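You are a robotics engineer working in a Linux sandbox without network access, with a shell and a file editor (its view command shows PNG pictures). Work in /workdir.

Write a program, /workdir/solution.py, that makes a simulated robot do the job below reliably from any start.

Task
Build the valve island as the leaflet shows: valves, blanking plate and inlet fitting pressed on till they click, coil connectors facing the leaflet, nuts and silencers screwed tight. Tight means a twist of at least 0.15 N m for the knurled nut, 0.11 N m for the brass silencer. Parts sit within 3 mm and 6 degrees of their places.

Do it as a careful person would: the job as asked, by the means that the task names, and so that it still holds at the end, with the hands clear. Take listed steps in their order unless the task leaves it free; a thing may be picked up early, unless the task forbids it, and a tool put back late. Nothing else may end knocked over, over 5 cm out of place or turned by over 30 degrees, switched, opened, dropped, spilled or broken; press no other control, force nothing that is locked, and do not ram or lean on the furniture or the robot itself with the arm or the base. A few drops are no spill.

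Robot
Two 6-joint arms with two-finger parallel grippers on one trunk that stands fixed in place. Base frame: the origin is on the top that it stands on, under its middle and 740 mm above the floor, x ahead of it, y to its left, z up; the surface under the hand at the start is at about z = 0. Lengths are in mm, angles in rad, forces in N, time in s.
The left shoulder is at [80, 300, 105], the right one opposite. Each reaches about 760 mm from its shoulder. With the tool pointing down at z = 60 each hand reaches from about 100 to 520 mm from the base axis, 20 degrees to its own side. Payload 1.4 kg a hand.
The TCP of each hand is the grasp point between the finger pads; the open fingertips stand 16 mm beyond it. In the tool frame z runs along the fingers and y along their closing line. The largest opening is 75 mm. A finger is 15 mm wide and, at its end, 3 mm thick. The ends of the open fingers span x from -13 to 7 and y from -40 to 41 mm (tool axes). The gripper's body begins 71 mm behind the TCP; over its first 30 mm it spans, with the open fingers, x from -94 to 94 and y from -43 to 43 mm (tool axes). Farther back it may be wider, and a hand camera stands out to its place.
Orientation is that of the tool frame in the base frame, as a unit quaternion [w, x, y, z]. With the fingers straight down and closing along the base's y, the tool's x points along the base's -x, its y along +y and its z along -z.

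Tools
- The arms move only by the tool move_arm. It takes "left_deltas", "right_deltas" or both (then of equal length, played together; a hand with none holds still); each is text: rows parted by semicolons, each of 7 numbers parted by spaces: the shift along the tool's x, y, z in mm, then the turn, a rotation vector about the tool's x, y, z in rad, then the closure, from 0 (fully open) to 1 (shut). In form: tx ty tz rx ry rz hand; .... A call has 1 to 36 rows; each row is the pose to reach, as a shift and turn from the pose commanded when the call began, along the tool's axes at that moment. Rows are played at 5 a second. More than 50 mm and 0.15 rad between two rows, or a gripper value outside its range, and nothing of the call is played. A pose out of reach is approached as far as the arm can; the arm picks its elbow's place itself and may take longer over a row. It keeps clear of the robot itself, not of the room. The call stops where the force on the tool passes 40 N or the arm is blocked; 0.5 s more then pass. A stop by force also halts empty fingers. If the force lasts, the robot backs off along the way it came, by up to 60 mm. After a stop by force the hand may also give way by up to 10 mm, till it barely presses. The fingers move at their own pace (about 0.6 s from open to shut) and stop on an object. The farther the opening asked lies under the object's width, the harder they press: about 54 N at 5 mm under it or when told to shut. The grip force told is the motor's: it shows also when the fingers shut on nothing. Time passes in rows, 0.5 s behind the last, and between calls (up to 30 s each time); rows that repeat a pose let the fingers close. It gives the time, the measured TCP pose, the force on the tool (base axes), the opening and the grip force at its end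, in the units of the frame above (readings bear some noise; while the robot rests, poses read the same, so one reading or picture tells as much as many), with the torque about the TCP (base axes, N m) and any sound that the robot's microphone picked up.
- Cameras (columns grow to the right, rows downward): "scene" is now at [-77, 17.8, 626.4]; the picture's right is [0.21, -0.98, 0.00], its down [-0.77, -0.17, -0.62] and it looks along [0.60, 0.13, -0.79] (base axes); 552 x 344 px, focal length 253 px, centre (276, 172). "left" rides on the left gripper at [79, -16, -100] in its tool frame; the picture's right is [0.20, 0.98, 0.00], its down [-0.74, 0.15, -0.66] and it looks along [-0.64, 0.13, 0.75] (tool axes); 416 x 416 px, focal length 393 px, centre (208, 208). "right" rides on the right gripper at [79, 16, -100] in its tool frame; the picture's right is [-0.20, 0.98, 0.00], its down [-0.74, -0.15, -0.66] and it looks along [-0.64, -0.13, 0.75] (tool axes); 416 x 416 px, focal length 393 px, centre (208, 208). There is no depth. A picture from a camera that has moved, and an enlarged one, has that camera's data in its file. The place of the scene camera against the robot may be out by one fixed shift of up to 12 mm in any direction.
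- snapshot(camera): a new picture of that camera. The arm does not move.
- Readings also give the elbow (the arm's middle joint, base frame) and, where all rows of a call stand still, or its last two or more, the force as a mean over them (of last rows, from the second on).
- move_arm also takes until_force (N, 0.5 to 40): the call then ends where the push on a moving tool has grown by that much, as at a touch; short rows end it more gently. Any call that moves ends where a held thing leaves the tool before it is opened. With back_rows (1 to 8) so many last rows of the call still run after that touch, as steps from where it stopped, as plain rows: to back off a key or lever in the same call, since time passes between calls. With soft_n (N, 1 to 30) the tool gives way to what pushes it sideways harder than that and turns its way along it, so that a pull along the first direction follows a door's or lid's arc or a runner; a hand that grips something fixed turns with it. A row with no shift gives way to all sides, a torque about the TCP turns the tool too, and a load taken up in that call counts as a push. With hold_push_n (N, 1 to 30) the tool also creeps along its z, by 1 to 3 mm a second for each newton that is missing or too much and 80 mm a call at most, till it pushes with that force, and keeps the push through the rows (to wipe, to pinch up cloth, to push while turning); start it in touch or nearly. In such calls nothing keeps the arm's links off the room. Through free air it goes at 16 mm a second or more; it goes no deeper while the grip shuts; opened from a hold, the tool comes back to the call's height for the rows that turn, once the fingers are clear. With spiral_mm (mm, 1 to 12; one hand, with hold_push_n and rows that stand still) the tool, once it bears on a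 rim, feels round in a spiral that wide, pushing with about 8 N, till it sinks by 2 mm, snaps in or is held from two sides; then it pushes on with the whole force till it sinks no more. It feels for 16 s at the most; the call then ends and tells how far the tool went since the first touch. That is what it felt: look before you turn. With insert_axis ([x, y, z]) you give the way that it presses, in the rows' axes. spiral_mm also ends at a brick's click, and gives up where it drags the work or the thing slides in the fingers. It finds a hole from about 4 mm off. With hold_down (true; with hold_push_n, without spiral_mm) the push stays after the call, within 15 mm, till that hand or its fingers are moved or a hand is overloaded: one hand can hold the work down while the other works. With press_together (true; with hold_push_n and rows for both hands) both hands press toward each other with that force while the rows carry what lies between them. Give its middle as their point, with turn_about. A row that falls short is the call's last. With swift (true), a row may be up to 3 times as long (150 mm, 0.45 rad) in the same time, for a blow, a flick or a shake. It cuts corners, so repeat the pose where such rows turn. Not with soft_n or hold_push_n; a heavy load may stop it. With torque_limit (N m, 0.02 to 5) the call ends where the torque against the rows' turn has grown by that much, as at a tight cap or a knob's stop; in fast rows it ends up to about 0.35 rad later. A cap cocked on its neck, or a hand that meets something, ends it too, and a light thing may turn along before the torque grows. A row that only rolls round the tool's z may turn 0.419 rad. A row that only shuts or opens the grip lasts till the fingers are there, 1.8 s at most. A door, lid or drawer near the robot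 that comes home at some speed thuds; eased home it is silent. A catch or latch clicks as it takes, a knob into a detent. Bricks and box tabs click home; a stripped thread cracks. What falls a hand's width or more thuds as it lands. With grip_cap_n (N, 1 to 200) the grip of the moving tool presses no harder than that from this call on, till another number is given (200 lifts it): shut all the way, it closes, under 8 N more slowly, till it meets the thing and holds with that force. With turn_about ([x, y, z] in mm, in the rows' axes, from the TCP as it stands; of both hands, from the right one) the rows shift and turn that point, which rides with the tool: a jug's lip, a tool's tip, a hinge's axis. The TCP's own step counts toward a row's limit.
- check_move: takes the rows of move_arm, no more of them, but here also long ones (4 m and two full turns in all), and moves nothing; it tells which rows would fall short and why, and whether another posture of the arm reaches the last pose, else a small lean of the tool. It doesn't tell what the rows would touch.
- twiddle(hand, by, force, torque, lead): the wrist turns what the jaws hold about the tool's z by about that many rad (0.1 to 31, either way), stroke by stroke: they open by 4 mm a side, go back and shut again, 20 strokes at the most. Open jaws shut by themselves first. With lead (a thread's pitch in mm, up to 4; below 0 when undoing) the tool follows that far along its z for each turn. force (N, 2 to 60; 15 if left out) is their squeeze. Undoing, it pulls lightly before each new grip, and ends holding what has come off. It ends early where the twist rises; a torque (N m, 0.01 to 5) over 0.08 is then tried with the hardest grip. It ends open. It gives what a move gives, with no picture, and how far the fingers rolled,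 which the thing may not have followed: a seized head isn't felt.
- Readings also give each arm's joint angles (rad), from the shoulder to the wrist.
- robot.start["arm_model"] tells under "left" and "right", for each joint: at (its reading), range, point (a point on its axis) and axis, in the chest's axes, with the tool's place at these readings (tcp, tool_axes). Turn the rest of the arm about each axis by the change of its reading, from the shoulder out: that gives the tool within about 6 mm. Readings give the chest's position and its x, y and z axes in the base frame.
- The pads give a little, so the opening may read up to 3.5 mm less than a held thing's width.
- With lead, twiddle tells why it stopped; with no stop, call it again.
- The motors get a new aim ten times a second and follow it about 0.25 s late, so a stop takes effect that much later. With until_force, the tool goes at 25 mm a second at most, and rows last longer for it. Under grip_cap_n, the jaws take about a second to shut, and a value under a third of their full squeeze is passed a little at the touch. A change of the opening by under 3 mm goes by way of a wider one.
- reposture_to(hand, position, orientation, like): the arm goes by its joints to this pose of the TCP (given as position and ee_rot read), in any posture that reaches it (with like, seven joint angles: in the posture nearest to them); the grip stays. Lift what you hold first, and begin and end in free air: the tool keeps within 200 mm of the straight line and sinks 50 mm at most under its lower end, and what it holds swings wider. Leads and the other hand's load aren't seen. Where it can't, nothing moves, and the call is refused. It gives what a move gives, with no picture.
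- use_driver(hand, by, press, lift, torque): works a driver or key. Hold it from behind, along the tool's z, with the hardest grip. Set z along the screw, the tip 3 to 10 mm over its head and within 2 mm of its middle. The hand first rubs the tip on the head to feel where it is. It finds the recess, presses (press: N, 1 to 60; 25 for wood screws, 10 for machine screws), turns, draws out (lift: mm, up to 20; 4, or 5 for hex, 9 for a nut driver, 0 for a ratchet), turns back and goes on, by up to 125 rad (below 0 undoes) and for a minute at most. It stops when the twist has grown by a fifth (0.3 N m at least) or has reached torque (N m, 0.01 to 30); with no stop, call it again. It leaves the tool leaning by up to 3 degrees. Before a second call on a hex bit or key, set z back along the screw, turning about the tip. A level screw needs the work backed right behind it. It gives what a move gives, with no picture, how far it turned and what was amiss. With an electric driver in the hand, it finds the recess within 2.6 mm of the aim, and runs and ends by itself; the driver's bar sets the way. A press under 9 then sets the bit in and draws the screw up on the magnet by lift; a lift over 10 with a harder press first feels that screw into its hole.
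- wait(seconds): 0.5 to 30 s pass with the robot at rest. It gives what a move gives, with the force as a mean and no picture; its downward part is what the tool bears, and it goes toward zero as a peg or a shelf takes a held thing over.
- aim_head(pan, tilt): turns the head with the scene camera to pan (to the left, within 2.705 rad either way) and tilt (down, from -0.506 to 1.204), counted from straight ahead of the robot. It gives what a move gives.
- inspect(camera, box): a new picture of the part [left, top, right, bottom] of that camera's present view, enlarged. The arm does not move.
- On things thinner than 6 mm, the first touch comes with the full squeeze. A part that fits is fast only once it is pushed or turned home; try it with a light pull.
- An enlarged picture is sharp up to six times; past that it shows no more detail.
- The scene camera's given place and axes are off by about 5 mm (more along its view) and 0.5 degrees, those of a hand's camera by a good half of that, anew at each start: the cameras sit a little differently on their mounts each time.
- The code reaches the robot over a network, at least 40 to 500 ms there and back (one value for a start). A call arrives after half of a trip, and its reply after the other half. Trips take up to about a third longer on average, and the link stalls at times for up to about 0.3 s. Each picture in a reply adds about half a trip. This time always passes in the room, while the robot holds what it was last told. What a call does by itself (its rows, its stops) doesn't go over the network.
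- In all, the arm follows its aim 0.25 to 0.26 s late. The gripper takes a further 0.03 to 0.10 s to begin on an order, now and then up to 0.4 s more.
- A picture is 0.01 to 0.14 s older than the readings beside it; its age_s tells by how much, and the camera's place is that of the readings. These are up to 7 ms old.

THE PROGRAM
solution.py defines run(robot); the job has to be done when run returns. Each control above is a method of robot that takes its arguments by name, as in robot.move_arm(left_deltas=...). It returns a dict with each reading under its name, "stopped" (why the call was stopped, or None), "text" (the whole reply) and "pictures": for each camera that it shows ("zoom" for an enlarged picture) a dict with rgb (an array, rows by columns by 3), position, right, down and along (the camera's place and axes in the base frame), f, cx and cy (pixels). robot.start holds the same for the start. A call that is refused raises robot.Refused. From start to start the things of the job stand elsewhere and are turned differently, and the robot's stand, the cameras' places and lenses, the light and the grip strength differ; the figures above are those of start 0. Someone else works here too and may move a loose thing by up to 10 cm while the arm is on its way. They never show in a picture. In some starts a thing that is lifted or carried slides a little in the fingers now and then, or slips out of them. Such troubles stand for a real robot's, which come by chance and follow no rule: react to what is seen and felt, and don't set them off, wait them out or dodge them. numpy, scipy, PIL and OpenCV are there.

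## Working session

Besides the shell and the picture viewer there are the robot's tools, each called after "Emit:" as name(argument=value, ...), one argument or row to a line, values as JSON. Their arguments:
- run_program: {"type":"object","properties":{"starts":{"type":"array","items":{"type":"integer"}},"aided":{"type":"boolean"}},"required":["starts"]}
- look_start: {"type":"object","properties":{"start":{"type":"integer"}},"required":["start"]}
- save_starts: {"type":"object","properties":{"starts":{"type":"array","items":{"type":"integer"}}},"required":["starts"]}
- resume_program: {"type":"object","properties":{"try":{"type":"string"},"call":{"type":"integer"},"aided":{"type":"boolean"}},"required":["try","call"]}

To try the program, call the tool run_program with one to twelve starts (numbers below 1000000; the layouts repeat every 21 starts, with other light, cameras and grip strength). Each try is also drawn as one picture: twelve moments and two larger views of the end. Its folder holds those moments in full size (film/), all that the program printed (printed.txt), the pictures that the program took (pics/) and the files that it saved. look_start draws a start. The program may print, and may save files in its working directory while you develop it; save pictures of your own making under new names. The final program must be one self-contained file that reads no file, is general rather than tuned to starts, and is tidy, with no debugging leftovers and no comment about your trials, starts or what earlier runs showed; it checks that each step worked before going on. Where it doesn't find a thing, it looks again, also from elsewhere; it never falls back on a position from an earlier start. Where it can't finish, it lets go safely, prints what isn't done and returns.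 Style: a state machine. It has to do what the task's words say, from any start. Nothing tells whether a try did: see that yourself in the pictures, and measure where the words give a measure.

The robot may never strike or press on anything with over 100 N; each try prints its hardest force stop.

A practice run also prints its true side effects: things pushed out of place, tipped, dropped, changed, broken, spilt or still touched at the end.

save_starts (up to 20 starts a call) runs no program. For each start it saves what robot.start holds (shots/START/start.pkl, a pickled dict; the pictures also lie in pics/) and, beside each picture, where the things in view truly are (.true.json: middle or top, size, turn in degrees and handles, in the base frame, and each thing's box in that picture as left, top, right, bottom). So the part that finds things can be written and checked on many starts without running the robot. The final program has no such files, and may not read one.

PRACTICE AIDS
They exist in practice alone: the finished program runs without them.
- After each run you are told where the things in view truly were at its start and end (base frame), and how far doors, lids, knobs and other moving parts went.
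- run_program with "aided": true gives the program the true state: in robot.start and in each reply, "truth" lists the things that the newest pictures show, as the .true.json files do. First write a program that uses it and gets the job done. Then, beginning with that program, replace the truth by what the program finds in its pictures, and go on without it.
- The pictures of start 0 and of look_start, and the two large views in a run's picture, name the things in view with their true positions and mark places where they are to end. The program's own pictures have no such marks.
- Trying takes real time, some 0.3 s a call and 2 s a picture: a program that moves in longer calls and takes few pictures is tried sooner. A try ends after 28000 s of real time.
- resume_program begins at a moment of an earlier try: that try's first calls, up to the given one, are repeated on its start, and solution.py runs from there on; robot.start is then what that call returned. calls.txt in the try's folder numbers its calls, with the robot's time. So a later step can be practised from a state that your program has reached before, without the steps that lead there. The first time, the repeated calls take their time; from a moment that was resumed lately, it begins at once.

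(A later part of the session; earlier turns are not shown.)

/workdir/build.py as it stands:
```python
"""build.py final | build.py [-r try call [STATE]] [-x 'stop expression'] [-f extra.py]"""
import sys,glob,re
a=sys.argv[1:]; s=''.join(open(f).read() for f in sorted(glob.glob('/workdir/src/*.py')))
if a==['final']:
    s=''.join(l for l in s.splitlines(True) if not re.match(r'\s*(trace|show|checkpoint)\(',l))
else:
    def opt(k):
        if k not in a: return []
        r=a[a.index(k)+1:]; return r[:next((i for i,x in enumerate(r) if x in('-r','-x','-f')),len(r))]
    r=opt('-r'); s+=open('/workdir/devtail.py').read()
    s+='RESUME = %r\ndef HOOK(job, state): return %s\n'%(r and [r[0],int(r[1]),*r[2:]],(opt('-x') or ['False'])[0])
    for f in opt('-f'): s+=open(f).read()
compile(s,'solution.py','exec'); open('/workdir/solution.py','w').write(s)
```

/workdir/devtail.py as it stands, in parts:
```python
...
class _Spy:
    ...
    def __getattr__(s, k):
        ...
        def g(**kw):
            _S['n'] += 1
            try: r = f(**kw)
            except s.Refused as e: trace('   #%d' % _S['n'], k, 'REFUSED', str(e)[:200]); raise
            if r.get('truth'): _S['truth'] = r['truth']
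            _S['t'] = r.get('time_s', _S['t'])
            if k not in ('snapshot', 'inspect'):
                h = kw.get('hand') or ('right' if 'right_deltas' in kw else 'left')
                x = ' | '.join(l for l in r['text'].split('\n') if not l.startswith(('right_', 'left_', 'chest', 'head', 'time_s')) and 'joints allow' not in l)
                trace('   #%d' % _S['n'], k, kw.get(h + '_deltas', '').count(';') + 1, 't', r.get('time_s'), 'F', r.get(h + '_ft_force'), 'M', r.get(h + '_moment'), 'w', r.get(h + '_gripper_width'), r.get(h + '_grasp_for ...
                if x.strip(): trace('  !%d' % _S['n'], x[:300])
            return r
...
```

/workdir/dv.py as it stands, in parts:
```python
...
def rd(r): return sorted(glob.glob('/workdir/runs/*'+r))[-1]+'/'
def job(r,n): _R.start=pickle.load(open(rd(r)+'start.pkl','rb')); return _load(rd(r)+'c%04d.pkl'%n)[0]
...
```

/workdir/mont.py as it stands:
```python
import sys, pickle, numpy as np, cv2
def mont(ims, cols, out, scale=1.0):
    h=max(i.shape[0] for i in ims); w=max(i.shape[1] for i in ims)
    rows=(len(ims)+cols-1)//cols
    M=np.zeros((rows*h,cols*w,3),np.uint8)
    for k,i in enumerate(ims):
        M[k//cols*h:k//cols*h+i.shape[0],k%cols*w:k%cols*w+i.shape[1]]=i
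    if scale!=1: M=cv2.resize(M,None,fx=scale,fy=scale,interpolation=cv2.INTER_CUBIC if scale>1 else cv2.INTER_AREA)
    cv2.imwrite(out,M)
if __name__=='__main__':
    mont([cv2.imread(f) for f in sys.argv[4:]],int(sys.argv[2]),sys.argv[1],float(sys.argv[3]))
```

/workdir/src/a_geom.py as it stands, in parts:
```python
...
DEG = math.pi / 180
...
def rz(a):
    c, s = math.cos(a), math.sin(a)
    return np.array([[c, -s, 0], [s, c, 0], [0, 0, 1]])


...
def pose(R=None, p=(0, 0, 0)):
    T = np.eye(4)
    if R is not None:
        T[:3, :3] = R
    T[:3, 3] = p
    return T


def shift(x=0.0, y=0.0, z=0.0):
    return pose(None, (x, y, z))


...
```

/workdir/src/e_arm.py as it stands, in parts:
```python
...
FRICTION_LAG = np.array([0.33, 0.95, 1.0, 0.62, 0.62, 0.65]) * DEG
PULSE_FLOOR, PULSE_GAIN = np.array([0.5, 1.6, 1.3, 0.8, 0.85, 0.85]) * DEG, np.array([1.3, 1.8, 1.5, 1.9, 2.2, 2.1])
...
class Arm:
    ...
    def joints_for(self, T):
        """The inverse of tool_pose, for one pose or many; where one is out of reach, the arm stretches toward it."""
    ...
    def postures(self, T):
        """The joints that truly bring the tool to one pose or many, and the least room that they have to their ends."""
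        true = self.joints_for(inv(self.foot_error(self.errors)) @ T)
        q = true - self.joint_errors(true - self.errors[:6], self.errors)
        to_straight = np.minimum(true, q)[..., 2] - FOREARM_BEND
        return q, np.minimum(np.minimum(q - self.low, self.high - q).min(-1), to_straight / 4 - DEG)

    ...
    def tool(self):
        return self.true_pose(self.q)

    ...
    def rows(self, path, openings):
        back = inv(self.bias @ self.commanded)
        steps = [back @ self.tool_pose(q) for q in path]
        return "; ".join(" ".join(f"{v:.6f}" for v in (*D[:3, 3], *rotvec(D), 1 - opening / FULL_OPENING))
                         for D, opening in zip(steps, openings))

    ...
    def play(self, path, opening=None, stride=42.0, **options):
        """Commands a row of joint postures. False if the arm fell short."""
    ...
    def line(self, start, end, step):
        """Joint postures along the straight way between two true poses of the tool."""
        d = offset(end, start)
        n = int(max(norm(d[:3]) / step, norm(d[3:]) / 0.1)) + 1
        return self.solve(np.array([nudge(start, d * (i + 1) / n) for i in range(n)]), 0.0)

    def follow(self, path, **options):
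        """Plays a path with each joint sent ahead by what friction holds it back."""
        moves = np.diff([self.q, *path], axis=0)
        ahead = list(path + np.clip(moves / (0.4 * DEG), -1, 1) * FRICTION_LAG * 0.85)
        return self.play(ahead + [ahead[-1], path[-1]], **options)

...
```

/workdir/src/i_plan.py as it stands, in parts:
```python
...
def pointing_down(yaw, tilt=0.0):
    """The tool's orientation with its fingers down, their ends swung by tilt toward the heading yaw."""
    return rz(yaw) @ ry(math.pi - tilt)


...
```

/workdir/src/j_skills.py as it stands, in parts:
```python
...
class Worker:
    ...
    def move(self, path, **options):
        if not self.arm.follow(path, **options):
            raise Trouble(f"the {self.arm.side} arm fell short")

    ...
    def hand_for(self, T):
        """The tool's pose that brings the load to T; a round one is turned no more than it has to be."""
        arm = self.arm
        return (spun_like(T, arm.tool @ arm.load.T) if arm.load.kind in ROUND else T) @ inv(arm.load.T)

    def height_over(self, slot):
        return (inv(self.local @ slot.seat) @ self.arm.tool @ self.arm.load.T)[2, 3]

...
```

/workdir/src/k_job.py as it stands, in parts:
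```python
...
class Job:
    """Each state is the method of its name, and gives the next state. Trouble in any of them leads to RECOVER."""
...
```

```bash
cd /workdir; sed -i "s/'chest', 'head', 'time_s'))/'chest', 'head', 'time_s', 'stops so far'))/" devtail.py; sed -i 's/grep -v "^   #"/grep -v "^   #\\|^  ![0-9]* stops so far.*N$"/' lg; cat > tm.py <<'E'
import os,sys,glob
d=sorted(glob.glob('/workdir/runs/*'+sys.argv[1]))[-1]; L=[l.split() for l in open(d+'/log.txt') if l.startswith('==')]
tot={}
for a,b in zip(L,L[1:]):
    r=os.path.getmtime(d+'/c%04d.pkl'%int(b[1]))-os.path.getmtime(d+'/c%04d.pkl'%int(a[1])); x=tot.setdefault(a[3],[0,0,0,0])
    x[0]+=1; x[1]+=int(b[1])-int(a[1]); x[2]+=int(b[2][1:])-int(a[2][1:]); x[3]+=r
for k,v in tot.items(): print(k,'n %d calls %d sim %d real %d'%tuple(v))
E
python3 tm.py start9; grep -E "^   #(4[89]|5.|6.|7[0-5]) " runs/028_start0/log.txt | cut -c4-130;  grep -E "^   #(8[1-5]|26[1-6]) " runs/028_start9/log.txt | cut -c4-130; bash lg start0 145 | cut -c1-120
```

```text
FIND_MANIFOLD n 1 calls 8 sim 7 real 14
READ_LEAFLET n 1 calls 4 sim 2 real 5
SURVEY n 1 calls 35 sim 26 real 68
CALIBRATE n 1 calls 11 sim 18 real 28
CHOOSE n 6 calls 0 sim 0 real 0
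EXAMINE n 4 calls 8 sim 20 real 32
FETCH n 3 calls 44 sim 57 real 80
SET_DOWN n 1 calls 8 sim 16 real 28
INSERT n 2 calls 39 sim 40 real 76
SEAT n 2 calls 8 sim 20 real 34
VERIFY n 3 calls 6 sim 0 real 6
SCREW n 2 calls 95 sim 294 real 417
#48 move_arm 1 t 61.00 F (0.60 -0.90 0.80) M (0.01 0.01 0.01) w 34.20 0.00 (496.50 249.50 116.20)
#49 move_arm 11 t 63.90 F (0.00 0.10 0.30) M (0.01 0.03 -0.03) w 34.20 0.10 (551.90 256.90 103.90)
#50 move_arm 5 t 65.70 F (-2.00 -0.60 0.80) M (-0.05 -0.01 0.00) w 34.20 0.00 (554.70 256.60 90.00)
#52 move_arm 9 t 68.70 F (-2.40 0.40 -0.10) M (0.02 -0.01 0.00) w 34.20 0.00 (555.20 258.20 57.10)
#53 move_arm 2 t 69.90 F (0.50 -0.10 -0.70) M (0.01 0.04 0.01) w 34.20 0.10 (554.00 260.70 46.00)
#54 move_arm 2 t 71.00 F (-0.20 -1.00 0.80) M (0.00 0.01 -0.01) w 34.20 0.10 (554.80 260.00 46.60)
#55 move_arm 3 t 72.30 F (0.60 -1.30 -0.30) M (0.01 0.01 0.02) w 34.20 0.10 (557.10 260.10 46.80)
#56 move_arm 2 t 73.40 F (-2.00 0.70 1.10) M (-0.01 -0.02 0.03) w 34.20 0.00 (555.10 260.00 45.10)
#57 move_arm 4 t 74.90 F (-0.20 -0.10 1.10) M (0.02 0.03 -0.02) w 34.20 0.10 (554.30 260.50 41.50)
#58 move_arm 2 t 76.00 F (0.30 0.40 0.00) M (0.01 0.02 -0.02) w 34.20 0.00 (554.50 260.20 35.40)
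#60 move_arm 3 t 77.70 F (0.40 0.10 1.10) M (0.00 -0.03 0.00) w 34.20 0.00 (557.50 260.00 34.60)
#61 move_arm 2 t 78.80 F (0.90 0.00 -1.00) M (0.03 0.04 0.00) w 34.10 0.10 (550.90 260.20 25.00)
#62 move_arm 2 t 80.00 F (-0.60 0.20 -0.50) M (0.00 0.01 -0.01) w 34.20 0.00 (552.70 260.30 25.80)
#63 move_arm 2 t 81.10 F (-1.00 -0.30 -0.80) M (0.00 0.00 -0.02) w 34.20 0.00 (554.90 260.50 26.70)
#64 move_arm 2 t 82.20 F (0.80 0.30 -0.20) M (-0.01 0.02 -0.01) w 34.20 0.00 (552.70 259.60 26.60)
#65 move_arm 2 t 83.30 F (-1.20 0.50 -0.90) M (-0.01 0.01 0.00) w 34.20 0.00 (553.70 260.10 28.10)
#66 move_arm 2 t 84.40 F (0.80 -1.20 0.30) M (-0.01 -0.02 0.00) w 34.20 0.10 (553.50 258.90 28.40)
#67 move_arm 2 t 85.50 F (-0.40 -0.50 -0.30) M (0.02 -0.02 0.01) w 34.20 0.00 (557.00 259.20 31.60)
#68 move_arm 2 t 86.70 F (-1.50 0.70 -0.30) M (0.00 -0.02 0.00) w 34.20 0.10 (556.50 259.90 36.40)
#69 move_arm 2 t 87.80 F (1.50 -0.60 0.00) M (0.03 0.04 -0.01) w 34.10 0.10 (553.20 260.20 21.10)
#70 move_arm 2 t 88.90 F (-3.40 0.00 -0.40) M (-0.01 -0.01 0.03) w 34.20 0.10 (554.50 259.80 36.70)
#71 move_arm 2 t 90.00 F (1.00 -0.60 0.20) M (0.01 0.04 -0.03) w 34.20 0.00 (550.50 259.10 24.70)
#72 move_arm 2 t 91.10 F (-2.50 1.10 -0.60) M (0.00 -0.04 0.01) w 34.20 0.10 (553.30 259.70 35.00)
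#73 move_arm 2 t 92.20 F (-1.50 1.50 -0.40) M (-0.05 0.02 -0.02) w 34.20 0.10 (554.20 259.60 33.00)
#74 move_arm 4 t 93.70 F (-2.10 0.90 -0.20) M (-0.05 0.01 -0.01) w 34.20 0.00 (559.20 258.70 39.30)
#75 move_arm 2 t 94.90 F (-1.30 1.00 -0.50) M (-0.01 -0.01 0.01) w 34.20 0.10 (554.40 259.50 25.50)
#81 move_arm 2 t 95.10 F (-0.90 0.30 0.30) M (0.02 0.03 0.01) w 69.60 51.10 (172.80 6.10 27.80)
#82 move_arm 5 t 96.70 F (-0.60 -2.60 6.20) M (0.23 0.12 0.03) w 69.60 51.00 (172.70 6.30 27.00)
#83 move_arm 4 t 98.00 F (0.30 -0.40 2.40) M (0.06 0.02 0.00) w 69.60 51.10 (172.70 6.30 27.40)
#84 move_arm 3 t 99.20 F (-0.60 0.60 0.20) M (0.00 0.01 0.00) w 72.70 0.00 (172.90 6.20 27.70)
#85 move_arm 12 t 102.20 F (0.40 0.30 -0.20) M (0.02 -0.03 0.01) w 72.70 0.00 (173.50 5.20 88.20)
#261 move_arm 32 t 485.80 F (1.10 0.60 0.90) M (-0.03 -0.11 0.19) w 15.60 24.70 (469.90 -333.10 63.90)
#262 move_arm 1 t 487.10 F (-0.30 -0.10 -0.50) M (0.00 0.05 -0.03) w 28.80 0.10 (470.20 -332.30 63.70)
#263 move_arm 32 t 494.10 F (0.60 -0.90 0.00) M (0.02 0.00 -0.03) w 28.80 0.10 (458.20 -342.80 59.00)
#264 move_arm 2 t 495.10 F (-0.10 -0.30 0.20) M (-0.03 -0.01 0.02) w 28.80 0.00 (460.90 -340.90 62.90)
#265 move_arm 2 t 496.20 F (-1.10 0.20 0.40) M (0.02 -0.07 -0.03) w 15.80 23.80 (460.10 -340.90 63.20)
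#266 move_arm 32 t 500.70 F (-0.70 -0.10 1.00) M (-0.02 0.04 -0.04) w 0.00 39.10 (478.70 -339.20 65.60)
== 145 t193 CHOOSE silencer
== 145 t193 FETCH silencer
fetch left silencer tilt -19.97 width 16 34 7.19 True
locate 0.80 [0.2 1.4 0.5 -0.4 0.3 10.1]
locate 0.89 [-0.4 0.3 0.2 -0.1 0.3 0.0]
at grip [-2.5 -0.0 -0.9 0.2 2.0 1.6]
load 0.76 [-1.9 0.3 1.7 7.3 -0.7 18.6] 17.00
== 204 t263 INSERT silencer
sight 0.88 251 [0.6 -2.0 0.5 -0.0 0.3 0.3]
load 0.74 [-0.3 -0.2 0.0 0.3 -0.5 0.2] 17.00
island 0.89 254 [-0.3 1.5 -0.5 -0.0 -0.2 -0.2]
  !222 left hand out of reach, approached as far as the arm can: row 1 (row 1: joint 4 at its end (1 is at the shoulder)
settled False [-3.4 -1.0 -4.5 -0.2 0.9 -0.0]
load 0.77 [0.7 -0.2 -0.7 -5.9 0.4 -18.8] 17.00
island 0.92 270 [-0.4 0.7 -0.9 -0.0 -0.1 -0.1]
settled False [-2.8 -1.1 -2.5 -0.0 -0.9 -0.0]
dipped 0.83 [-2.9 -0.9 8.1 -0.0 -0.9 -0.0]
load 0.72 [-0.2 0.0 0.3 5.9 -0.4 19.1] 16.90
island 0.93 273 [-0.3 0.7 -0.2 -0.0 -0.1 -0.0]
settled False [-3.0 -0.7 -4.4 -0.2 -1.2 -0.0]
load 0.76 [-0.1 0.1 0.0 -0.1 -0.2 0.2] 16.90
island 0.93 270 [-0.5 2.1 -0.8 -0.0 -0.0 0.1]
settled False [-2.0 -1.3 -2.5 -0.6 -0.9 -0.0]
dipped 0.91 [-2.5 -0.5 8.2 -0.6 -0.9 -0.0]
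load 0.75 [-0.3 0.2 0.3 -0.2 -0.0 0.4] 16.90
island 0.88 269 [-0.0 1.7 -0.6 -0.0 -0.1 0.1]
settled False [-2.2 0.2 -3.9 -0.0 -1.5 -0.0]
load 0.74 [0.0 0.2 -0.1 -0.2 -0.1 0.4] 16.90
island 0.87 269 [-0.3 1.4 -1.0 -0.1 -0.2 -0.0]
settled False [-2.1 0.1 -2.8 0.2 -0.6 0.0]
dipped 1.13 [-2.3 -1.3 7.8 0.2 -0.7 0.0]
load 0.78 [-0.0 -0.2 -0.0 0.2 -0.0 0.2] 16.90
island 0.91 267 [-0.2 1.1 -0.1 -0.0 -0.1 -0.0]
settled False [-1.3 -1.6 -4.2 0.0 -1.7 -0.0]
load 0.73 [-0.0 0.0 -0.0 0.0 -0.1 0.3] 16.90
island 0.93 268 [-0.6 0.6 -0.5 0.0 -0.1 -0.1]
settled False [-1.3 -1.1 -3.2 0.0 -0.3 -0.0]
dipped 1.50 [-2.3 -0.5 7.5 0.0 -0.3 -0.0]
load 0.72 [0.1 -0.1 -0.1 0.0 -0.0 0.3] 16.90
island 0.93 267 [-0.3 1.2 -0.0 -0.0 -0.1 -0.0]
settled False [-2.8 -1.3 -4.4 -0.1 -0.9 -0.0]
load 0.76 [-0.2 0.1 0.1 -0.1 -0.2 0.3] 16.90
island 0.88 266 [-0.4 0.7 -0.7 -0.1 -0.1 -0.1]
settled False [-2.8 0.3 -3.0 -0.1 -1.4 -0.0]
dipped 1.10 [-2.3 0.2 7.9 -0.1 -1.4 -0.0]
TROUBLE the silencer does not go in
== 394 t471 RECOVER silencer
stopped by hook
```

```bash
cd /workdir; cat > t15.py <<'E'
from dv import *
J=job('028_start0',394); A=J.arm; print(A.q/DEG,A.tool[:3,3]-A.foot, J.worker.height_over(J.slot))
for z in (5,9,13,17,25):
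    q,r=A.postures(J.worker.hand_for(shift(z=z)@J.worker.local@J.slot.seat)); print(z,q/DEG,r/DEG, A.postures(shift(z=z-5)@J.move.target@J.move.grip)[0]/DEG)
J=job('028_start0',75); A=J.arm; print(A.q/DEG,A.tool[:3,3]-A.foot)
J=job('028_start9',85); A=J.arm; print(A.q/DEG,A.tool[:3,3]-A.foot,J.part.T,J.move.target)
E
python3 t15.py; grep -E "^   #(20[5-9]|21.|22[0-9]) " runs/028_start0/log.txt | cut -c4-130 | sed 's/M (.*) w/w/'; python3 mont.py tmp/a.png 5 .8 runs/028_start9/o00{50_finger0,50_finger1,53_finger0,53_finger1,80*,87*}.jpg runs/028_start0/o00{51,59}*.jpg runs/028_start0/o020[89]*.jpg
```

```text
[  2.39  45.68  51.32  79.28 -17.12 -72.83] [470.38  31.96  73.25] 9.105755738876518
5 [  2.35  49.12  46.08  82.94 -17.1  -72.89] 5.056128862271132 [  1.73  46.41  50.95  78.11 -19.59 -67.58]
9 [  2.35  49.37  44.71  84.07 -17.1  -72.89] 3.9340583108682794 [  1.73  46.58  49.74  79.16 -19.59 -67.58]
13 [  2.35  49.67  43.25  85.23 -17.1  -72.89] 2.7718812201594334 [  1.73  46.78  48.48  80.23 -19.59 -67.58]
17 [  2.35  50.01  41.7   86.44 -17.1  -72.89] 1.563128843013735 [  1.73  47.01  47.14  81.33 -19.59 -67.58]
25 [  2.35  50.89  38.22  89.03 -17.1  -72.89] -1.0310384221303872 [  1.73  47.61  44.24  83.64 -19.59 -67.58]
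[ -3.85  58.58  38.07  75.88  -4.89 -26.55] [494.44 -35.88  27.62]
[ 79.04  12.73  98.4   72.04  -0.36 -95.35] [ 95.42 324.99  90.45] [[  1.     0.     0.01 153.32]
 [ -0.     1.     0.    26.15]
 [ -0.01  -0.     1.    -0.2 ]
 [  0.     0.     0.     1.  ]] [[  1.     0.     0.   154.86]
 [  0.     1.     0.    26.36]
 [  0.     0.     1.     0.  ]
 [  0.     0.     0.     1.  ]]
#205 move_arm 18 t 268.20 F (0.90 -0.30 -0.90) w 17.00 53.70 (527.90 326.60 87.30)
#206 move_arm 5 t 269.90 F (-2.00 0.00 -0.60) w 17.00 53.70 (527.20 325.40 77.60)
#210 move_arm 2 t 272.20 F (1.90 -0.90 5.50) w 17.00 53.80 (528.70 326.10 70.80)
#211 move_arm 2 t 273.40 F (1.90 0.80 3.90) w 17.00 53.80 (528.60 326.50 70.90)
#212 move_arm 2 t 274.50 F (-0.50 0.00 1.40) w 17.00 54.50 (528.50 327.30 71.00)
#213 move_arm 2 t 275.60 F (-3.70 -0.50 -0.40) w 17.00 54.10 (528.70 327.40 70.90)
#214 move_arm 2 t 276.70 F (2.70 -0.40 2.70) w 17.00 53.70 (528.50 327.30 71.10)
#215 move_arm 2 t 278.00 F (2.30 -0.40 5.00) w 17.00 54.00 (528.60 327.40 71.00)
#216 move_arm 2 t 279.10 F (0.80 1.00 1.80) w 17.00 53.90 (528.60 327.00 71.10)
#217 move_arm 2 t 280.20 F (-1.20 -0.60 0.30) w 17.00 54.00 (528.80 327.40 71.10)
#218 move_arm 2 t 281.40 F (0.40 0.00 1.80) w 17.00 54.20 (529.30 326.40 71.10)
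#219 move_arm 2 t 282.60 F (2.40 -0.20 3.20) w 17.00 53.90 (529.00 326.00 71.40)
#220 move_arm 2 t 283.80 F (-3.50 -0.40 -0.40) w 17.00 54.20 (527.50 326.50 71.90)
#221 move_arm 2 t 285.00 F (-0.70 0.00 0.00) w 17.00 54.00 (532.20 326.10 77.70)
#222 move_arm 2 t 285.90 F (-0.60 0.20 5.10) w 17.00 54.10 (527.70 324.60 70.70)
#225 move_arm 2 t 287.80 F (1.70 0.40 8.00) w 17.00 54.40 (527.30 324.80 70.70)
#226 move_arm 2 t 289.00 F (3.50 -0.60 6.50) w 17.00 54.00 (527.10 325.60 70.80)
#227 move_arm 2 t 290.10 F (2.80 0.00 7.50) w 17.00 54.10 (526.80 325.40 70.60)
#228 move_arm 2 t 291.40 F (-1.90 0.80 4.40) w 17.00 54.20 (526.90 326.60 70.60)
#229 move_arm 2 t 292.60 F (1.40 -0.80 3.60) w 16.90 54.10 (526.90 326.30 70.60)
```

View /workdir/tmp/a.png

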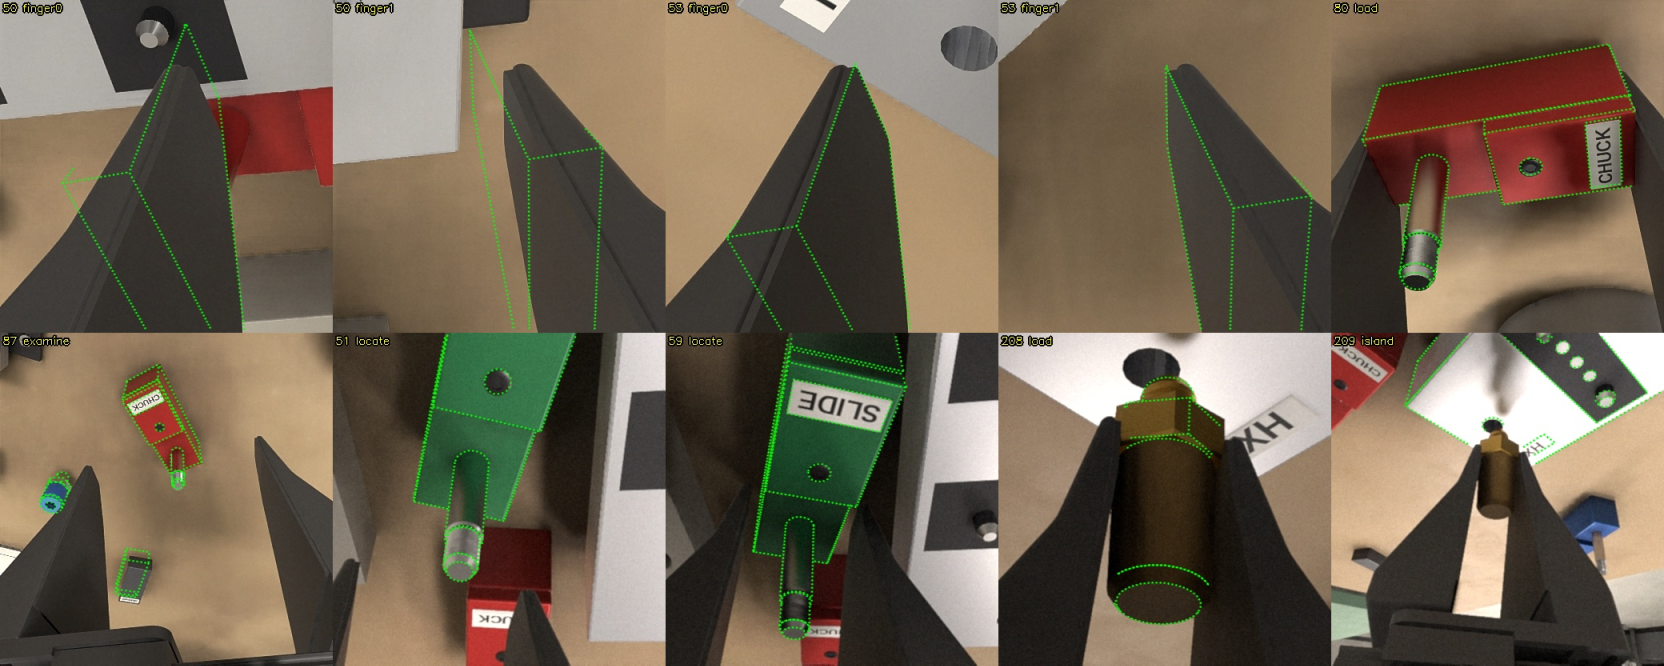

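```bash
cd /workdir; cat > x_sysid.py <<'E'
def _sysid(job):
    A=job.arm; rng=np.random.default_rng(int(abs(A.told[0,3])*10)); az=-A.sign*60*DEG; D=[]
    for r,tilt in ((150,0),(250,0),(350,12),(450,32),(530,45),(620,60)):
        home=A.joints_for(pose(pointing_down(az,tilt*DEG)@rz(rng.uniform(-1,1)),A.foot+rz(az)@[r,0,125]))
        A.follow([home])
        for i in range(48):
            q=A.q; a=A.aim; s=np.where(np.abs(home-q)>1.5*DEG,np.sign(home-q),rng.choice([-1,1],6))
            if i%2: s[2]=-s[1]
            on=rng.random(6)<(.55 if i%4 else 1); kind='PPPRPQ'[i%6]
            if kind=='P':
                k=PULSE_FLOOR*rng.uniform(.8,1.3,6)+rng.uniform(0,1.3,6)*DEG; rows=[k,(k-PULSE_FLOOR).clip(0)/1.8]
            elif kind=='Q':
                k=FRICTION_LAG*rng.uniform(.9,1.4,6)+rng.uniform(0,.8,6)*DEG; rows=[k,k,(k-FRICTION_LAG).clip(0)]
            else:
                d=rng.uniform(.1,2.5,6)*DEG; n=rng.integers(1,6); rows=[FRICTION_LAG*.85+d*(j+1)/n for j in range(n)]; rows+=[rows[-1],d]
            path=[q+s*on*x for x in rows]; ok=A.play(path)
            D.append((r,kind,q,a,np.array(path),A.q,ok))
            if A.tool[2,3]<95: A.follow([home])
    pickle.dump(D,open('sys.pkl','wb'))
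Job.read_leaflet=_sysid
E
python3 build.py -f x_sysid.py
```

```text
(no output)
```

Emit:
run_program(
  starts=[0,9,12,2],
  aided=true,
)

```text
start 0: the program ran to its end; ended at 388 s after 303 calls; force stops 0; side effects: none; picture: runs/029_start0/film.png
truly, at the start (base frame, mm): solenoid coil middle [423.0, -174.0, 14.0], turned -135.0 degrees; solenoid coil middle [172.0, -4.0, 14.0], turned 114.0 degrees; solenoid coil middle [249.0, 15.0, 14.0], turned -122.0 degrees; solenoid coil middle [272.0, 268.0, 14.0], turned -67.0 degrees; blue valve middle [457.0, 496.0, 33.0], turned 158.0 degrees; knurled nut middle [232.0, 322.0, 8.0], turned 46.0 degrees; red valve middle [610.0, 320.0, 33.0], turned -50.0 degrees; knurled nut middle [309.0, 208.0, 8.0], turned 35.0 degrees; green valve middle [540.0, 251.0, 33.0], turned -62.0 degrees; knurled nut middle [515.0, 138.0, 8.0], turned -131.0 degrees; yellow valve middle [763.0, 345.0, 33.0], turned -39.0 degrees; knurled nut middle [474.0, -92.0, 8.0], turned 6.0 degrees; brass silencer middle [598.0, 156.0, 22.0], turned -117.0 degrees; brass silencer middle [231.0, 128.0, 22.0], turned 132.0 degrees; blue inlet fitting middle [419.0, 104.0, 20.0], turned 62.0 degrees; blanking plate middle [710.0, 627.0, 8.0], turned -162.0 degrees
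truly, at the end (base frame, mm): solenoid coil middle [423.0, -174.0, 14.0], turned -135.0 degrees; solenoid coil middle [172.0, -4.0, 14.0], turned 114.0 degrees; solenoid coil middle [249.0, 15.0, 14.0], turned -122.0 degrees; solenoid coil middle [272.0, 268.0, 14.0], turned -67.0 degrees; blue valve middle [457.0, 496.0, 33.0], turned 158.0 degrees; knurled nut middle [232.0, 322.0, 8.0], turned 46.0 degrees; red valve middle [610.0, 320.0, 33.0], turned -50.0 degrees; knurled nut middle [309.0, 208.0, 8.0], turned 35.0 degrees; green valve middle [540.0, 251.0, 33.0], turned -62.0 degrees; knurled nut middle [515.0, 138.0, 8.0], turned -131.0 degrees; yellow valve middle [763.0, 345.0, 33.0], turned -39.0 degrees; knurled nut middle [474.0, -92.0, 8.0], turned 6.0 degrees; brass silencer middle [598.0, 156.0, 22.0], turned -117.0 degrees; brass silencer middle [231.0, 128.0, 22.0], turned 132.0 degrees; blue inlet fitting middle [419.0, 104.0, 20.0], turned 62.0 degrees; blanking plate middle [710.0, 627.0, 8.0], turned -162.0 degrees

start 9: the program ran to its end; ended at 347 s after 305 calls; force stops 0; side effects: none; picture: runs/029_start9/film.png
truly, at the start (base frame, mm): solenoid coil middle [507.0, -288.0, 14.0], turned 174.0 degrees; solenoid coil middle [291.0, -321.0, 14.0], turned 86.0 degrees; solenoid coil middle [393.0, -375.0, 14.0], turned -85.0 degrees; blue valve middle [45.0, -81.0, 33.0], turned -39.0 degrees; red valve middle [320.0, -119.0, 33.0], turned -136.0 degrees; knurled nut middle [674.0, -212.0, 8.0], turned 144.0 degrees; green valve middle [211.0, -291.0, 33.0], turned -153.0 degrees; knurled nut middle [410.0, -170.0, 8.0], turned 129.0 degrees; yellow valve middle [-46.0, 107.0, 33.0], turned 176.0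 degrees; knurled nut middle [567.0, -470.0, 8.0], turned -68.0 degrees; brass silencer middle [386.0, -17.0, 22.0], turned -32.0 degrees; brass silencer middle [149.0, -94.0, 22.0], turned -2.0 degrees; blue inlet fitting middle [272.0, 30.0, 20.0], turned -138.0 degrees; blanking plate middle [290.0, 183.0, 8.0], turned 138.0 degrees; leaflet middle [563.0, 23.0, 133.0], turned -48.0 degrees
truly, at the end (base frame, mm): solenoid coil middle [507.0, -288.0, 14.0], turned 174.0 degrees; solenoid coil middle [291.0, -321.0, 14.0], turned 86.0 degrees; solenoid coil middle [393.0, -375.0, 14.0], turned -85.0 degrees; solenoid coil middle [465.0, -566.0, 14.0], turned -102.0 degrees; blue valve middle [45.0, -81.0, 33.0], turned -39.0 degrees; knurled nut middle [620.0, -408.0, 8.0], turned 24.0 degrees; red valve middle [320.0, -119.0, 33.0], turned -136.0 degrees; knurled nut middle [674.0, -212.0, 8.0], turned 144.0 degrees; green valve middle [211.0, -291.0, 33.0], turned -153.0 degrees; knurled nut middle [410.0, -170.0, 8.0], turned 129.0 degrees; knurled nut middle [567.0, -470.0, 8.0], turned -68.0 degrees; brass silencer middle [386.0, -17.0, 22.0], turned -32.0 degrees; brass silencer middle [149.0, -94.0, 22.0], turned -2.0 degrees; blue inlet fitting middle [272.0, 30.0, 20.0], turned -138.0 degrees; blanking plate middle [290.0, 183.0, 8.0], turned 138.0 degrees; leaflet middle [563.0, 23.0, 133.0], turned -48.0 degrees

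start 12: the program ran to its end; ended at 340 s after 303 calls; force stops 0; side effects: none; picture: runs/029_start12/film.png
truly, at the start (base frame, mm): solenoid coil middle [189.0, 86.0, 14.0], turned -86.0 degrees; solenoid coil middle [243.0, 239.0, 14.0], turned 96.0 degrees; solenoid coil middle [351.0, 70.0, 14.0], turned -71.0 degrees; solenoid coil middle [365.0, -156.0, 14.0], turned 155.0 degrees; blue valve middle [379.0, 493.0, 33.0], turned 15.0 degrees; knurled nut middle [120.0, -30.0, 8.0], turned -1.0 degrees; red valve middle [332.0, 321.0, 33.0], turned -131.0 degrees; knurled nut middle [479.0, 166.0, 8.0], turned -68.0 degrees; green valve middle [651.0, 332.0, 33.0], turned -19.0 degrees; knurled nut middle [155.0, -70.0, 8.0], turned 25.0 degrees; yellow valve middle [780.0, 536.0, 33.0], turned 60.0 degrees; knurled nut middle [252.0, 28.0, 8.0], turned -178.0 degrees; brass silencer middle [699.0, 397.0, 22.0], turned -70.0 degrees; brass silencer middle [303.0, -30.0, 22.0], turned -172.0 degrees; blue inlet fitting middle [472.0, 387.0, 20.0], turned 91.0 degrees; blanking plate middle [538.0, 460.0, 8.0], turned 92.0 degrees
truly, at the end (base frame, mm): solenoid coil middle [189.0, 86.0, 14.0], turned -86.0 degrees; solenoid coil middle [243.0, 239.0, 14.0], turned 96.0 degrees; solenoid coil middle [351.0, 70.0, 14.0], turned -71.0 degrees; solenoid coil middle [365.0, -156.0, 14.0], turned 155.0 degrees; blue valve middle [379.0, 493.0, 33.0], turned 15.0 degrees; knurled nut middle [120.0, -30.0, 8.0], turned -1.0 degrees; red valve middle [332.0, 321.0, 33.0], turned -131.0 degrees; knurled nut middle [479.0, 166.0, 8.0], turned -68.0 degrees; green valve middle [651.0, 332.0, 33.0], turned -19.0 degrees; knurled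 nut middle [155.0, -70.0, 8.0], turned 25.0 degrees; yellow valve middle [780.0, 536.0, 33.0], turned 60.0 degrees; knurled nut middle [252.0, 28.0, 8.0], turned -178.0 degrees; brass silencer middle [699.0, 397.0, 22.0], turned -70.0 degrees; brass silencer middle [303.0, -30.0, 22.0], turned -172.0 degrees; blue inlet fitting middle [472.0, 387.0, 20.0], turned 91.0 degrees; blanking plate middle [538.0, 460.0, 8.0], turned 92.0 degrees

start 2: the program ran to its end; ended at 467 s after 309 calls; force stops 0; side effects: none; picture: runs/029_start2/film.png
truly, at the start (base frame, mm): solenoid coil middle [497.0, -218.0, 14.0], turned 74.0 degrees; solenoid coil middle [454.0, -338.0, 14.0], turned -53.0 degrees; solenoid coil middle [580.0, -369.0, 14.0], turned 90.0 degrees; solenoid coil middle [551.0, -157.0, 14.0], turned -170.0 degrees; blue valve middle [326.0, 214.0, 33.0], turned -71.0 degrees; red valve middle [199.0, -127.0, 33.0], turned 70.0 degrees; knurled nut middle [274.0, -280.0, 8.0], turned 128.0 degrees; green valve middle [249.0, 123.0, 33.0], turned 152.0 degrees; yellow valve middle [175.0, 8.0, 33.0], turned 123.0 degrees; knurled nut middle [556.0, -502.0, 8.0], turned 42.0 degrees; brass silencer middle [208.0, -209.0, 22.0], turned -41.0 degrees; brass silencer middle [391.0, -81.0, 22.0], turned -156.0 degrees; blue inlet fitting middle [496.0, -71.0, 20.0], turned 44.0 degrees; blanking plate middle [179.0, 193.0, 8.0], turned 130.0 degrees; leaflet middle [601.0, 73.0, 133.0], turned -42.0 degrees
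truly, at the end (base frame, mm): solenoid coil middle [497.0, -218.0, 14.0], turned 74.0 degrees; solenoid coil middle [454.0, -338.0, 14.0], turned -53.0 degrees; solenoid coil middle [580.0, -369.0, 14.0], turned 90.0 degrees; solenoid coil middle [551.0, -157.0, 14.0], turned -170.0 degrees; blue valve middle [326.0, 214.0, 33.0], turned -71.0 degrees; knurled nut middle [331.0, -62.0, 8.0], turned -52.0 degrees; red valve middle [199.0, -127.0, 33.0], turned 70.0 degrees; knurled nut middle [274.0, -280.0, 8.0], turned 128.0 degrees; green valve middle [249.0, 123.0, 33.0], turned 152.0 degrees; knurled nut middle [446.0, -177.0, 8.0], turned 106.0 degrees; yellow valve middle [175.0, 8.0, 33.0], turned 123.0 degrees; brass silencer middle [208.0, -209.0, 22.0], turned -41.0 degrees; brass silencer middle [391.0, -81.0, 22.0], turned -156.0 degrees; blue inlet fitting middle [496.0, -71.0, 20.0], turned 44.0 degrees; blanking plate middle [179.0, 193.0, 8.0], turned 130.0 degrees; leaflet middle [601.0, 73.0, 133.0], turned -42.0 degrees
```

```bash
cd /workdir; cat > t16.py <<'E'
from dv import *
W=300; im=np.full((3*W,6*W,3),255,'u1'); cols=[(255,0,0),(200,160,0),(0,160,0),(0,180,220),(0,0,255),(200,0,200)]
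for si,s in enumerate((0,9,12,2)):
    D=pickle.load(open(rd('029_start%d'%s)+'sys.pkl','rb'))
    for r,kind,q,a,path,q1,ok in D:
        row='PQR'.index(kind); k=(path[-2]-q)/DEG; m=(q1-q)/DEG
        for j in range(6):
            if abs(k[j])>1e-6:
                u=(int(j*W+10+abs(k[j])*75),int(row*W+W-20-m[j]*np.sign(k[j])*100)); cv2.drawMarker(im,u,cols[[150,250,350,450,530,620].index(r)],[0,1,3,5][si],5)
for row in range(3):
    for j in range(6):
        for g in range(4): cv2.line(im,(j*W+10+g*75,row*W),(j*W+10+g*75,row*W+W-20),(200,200,200) if g else (0,0,0)); cv2.line(im,(j*W+10,row*W+W-20-g*100 if g<3 else row*W+W-20),(j*W+W,row*W+W-20-g*100 if g<3 else row*W+W-20),(200,200,200))
cv2.imwrite('tmp/a.png',im)
E
python3 t16.py
```

```text
(no output)
```

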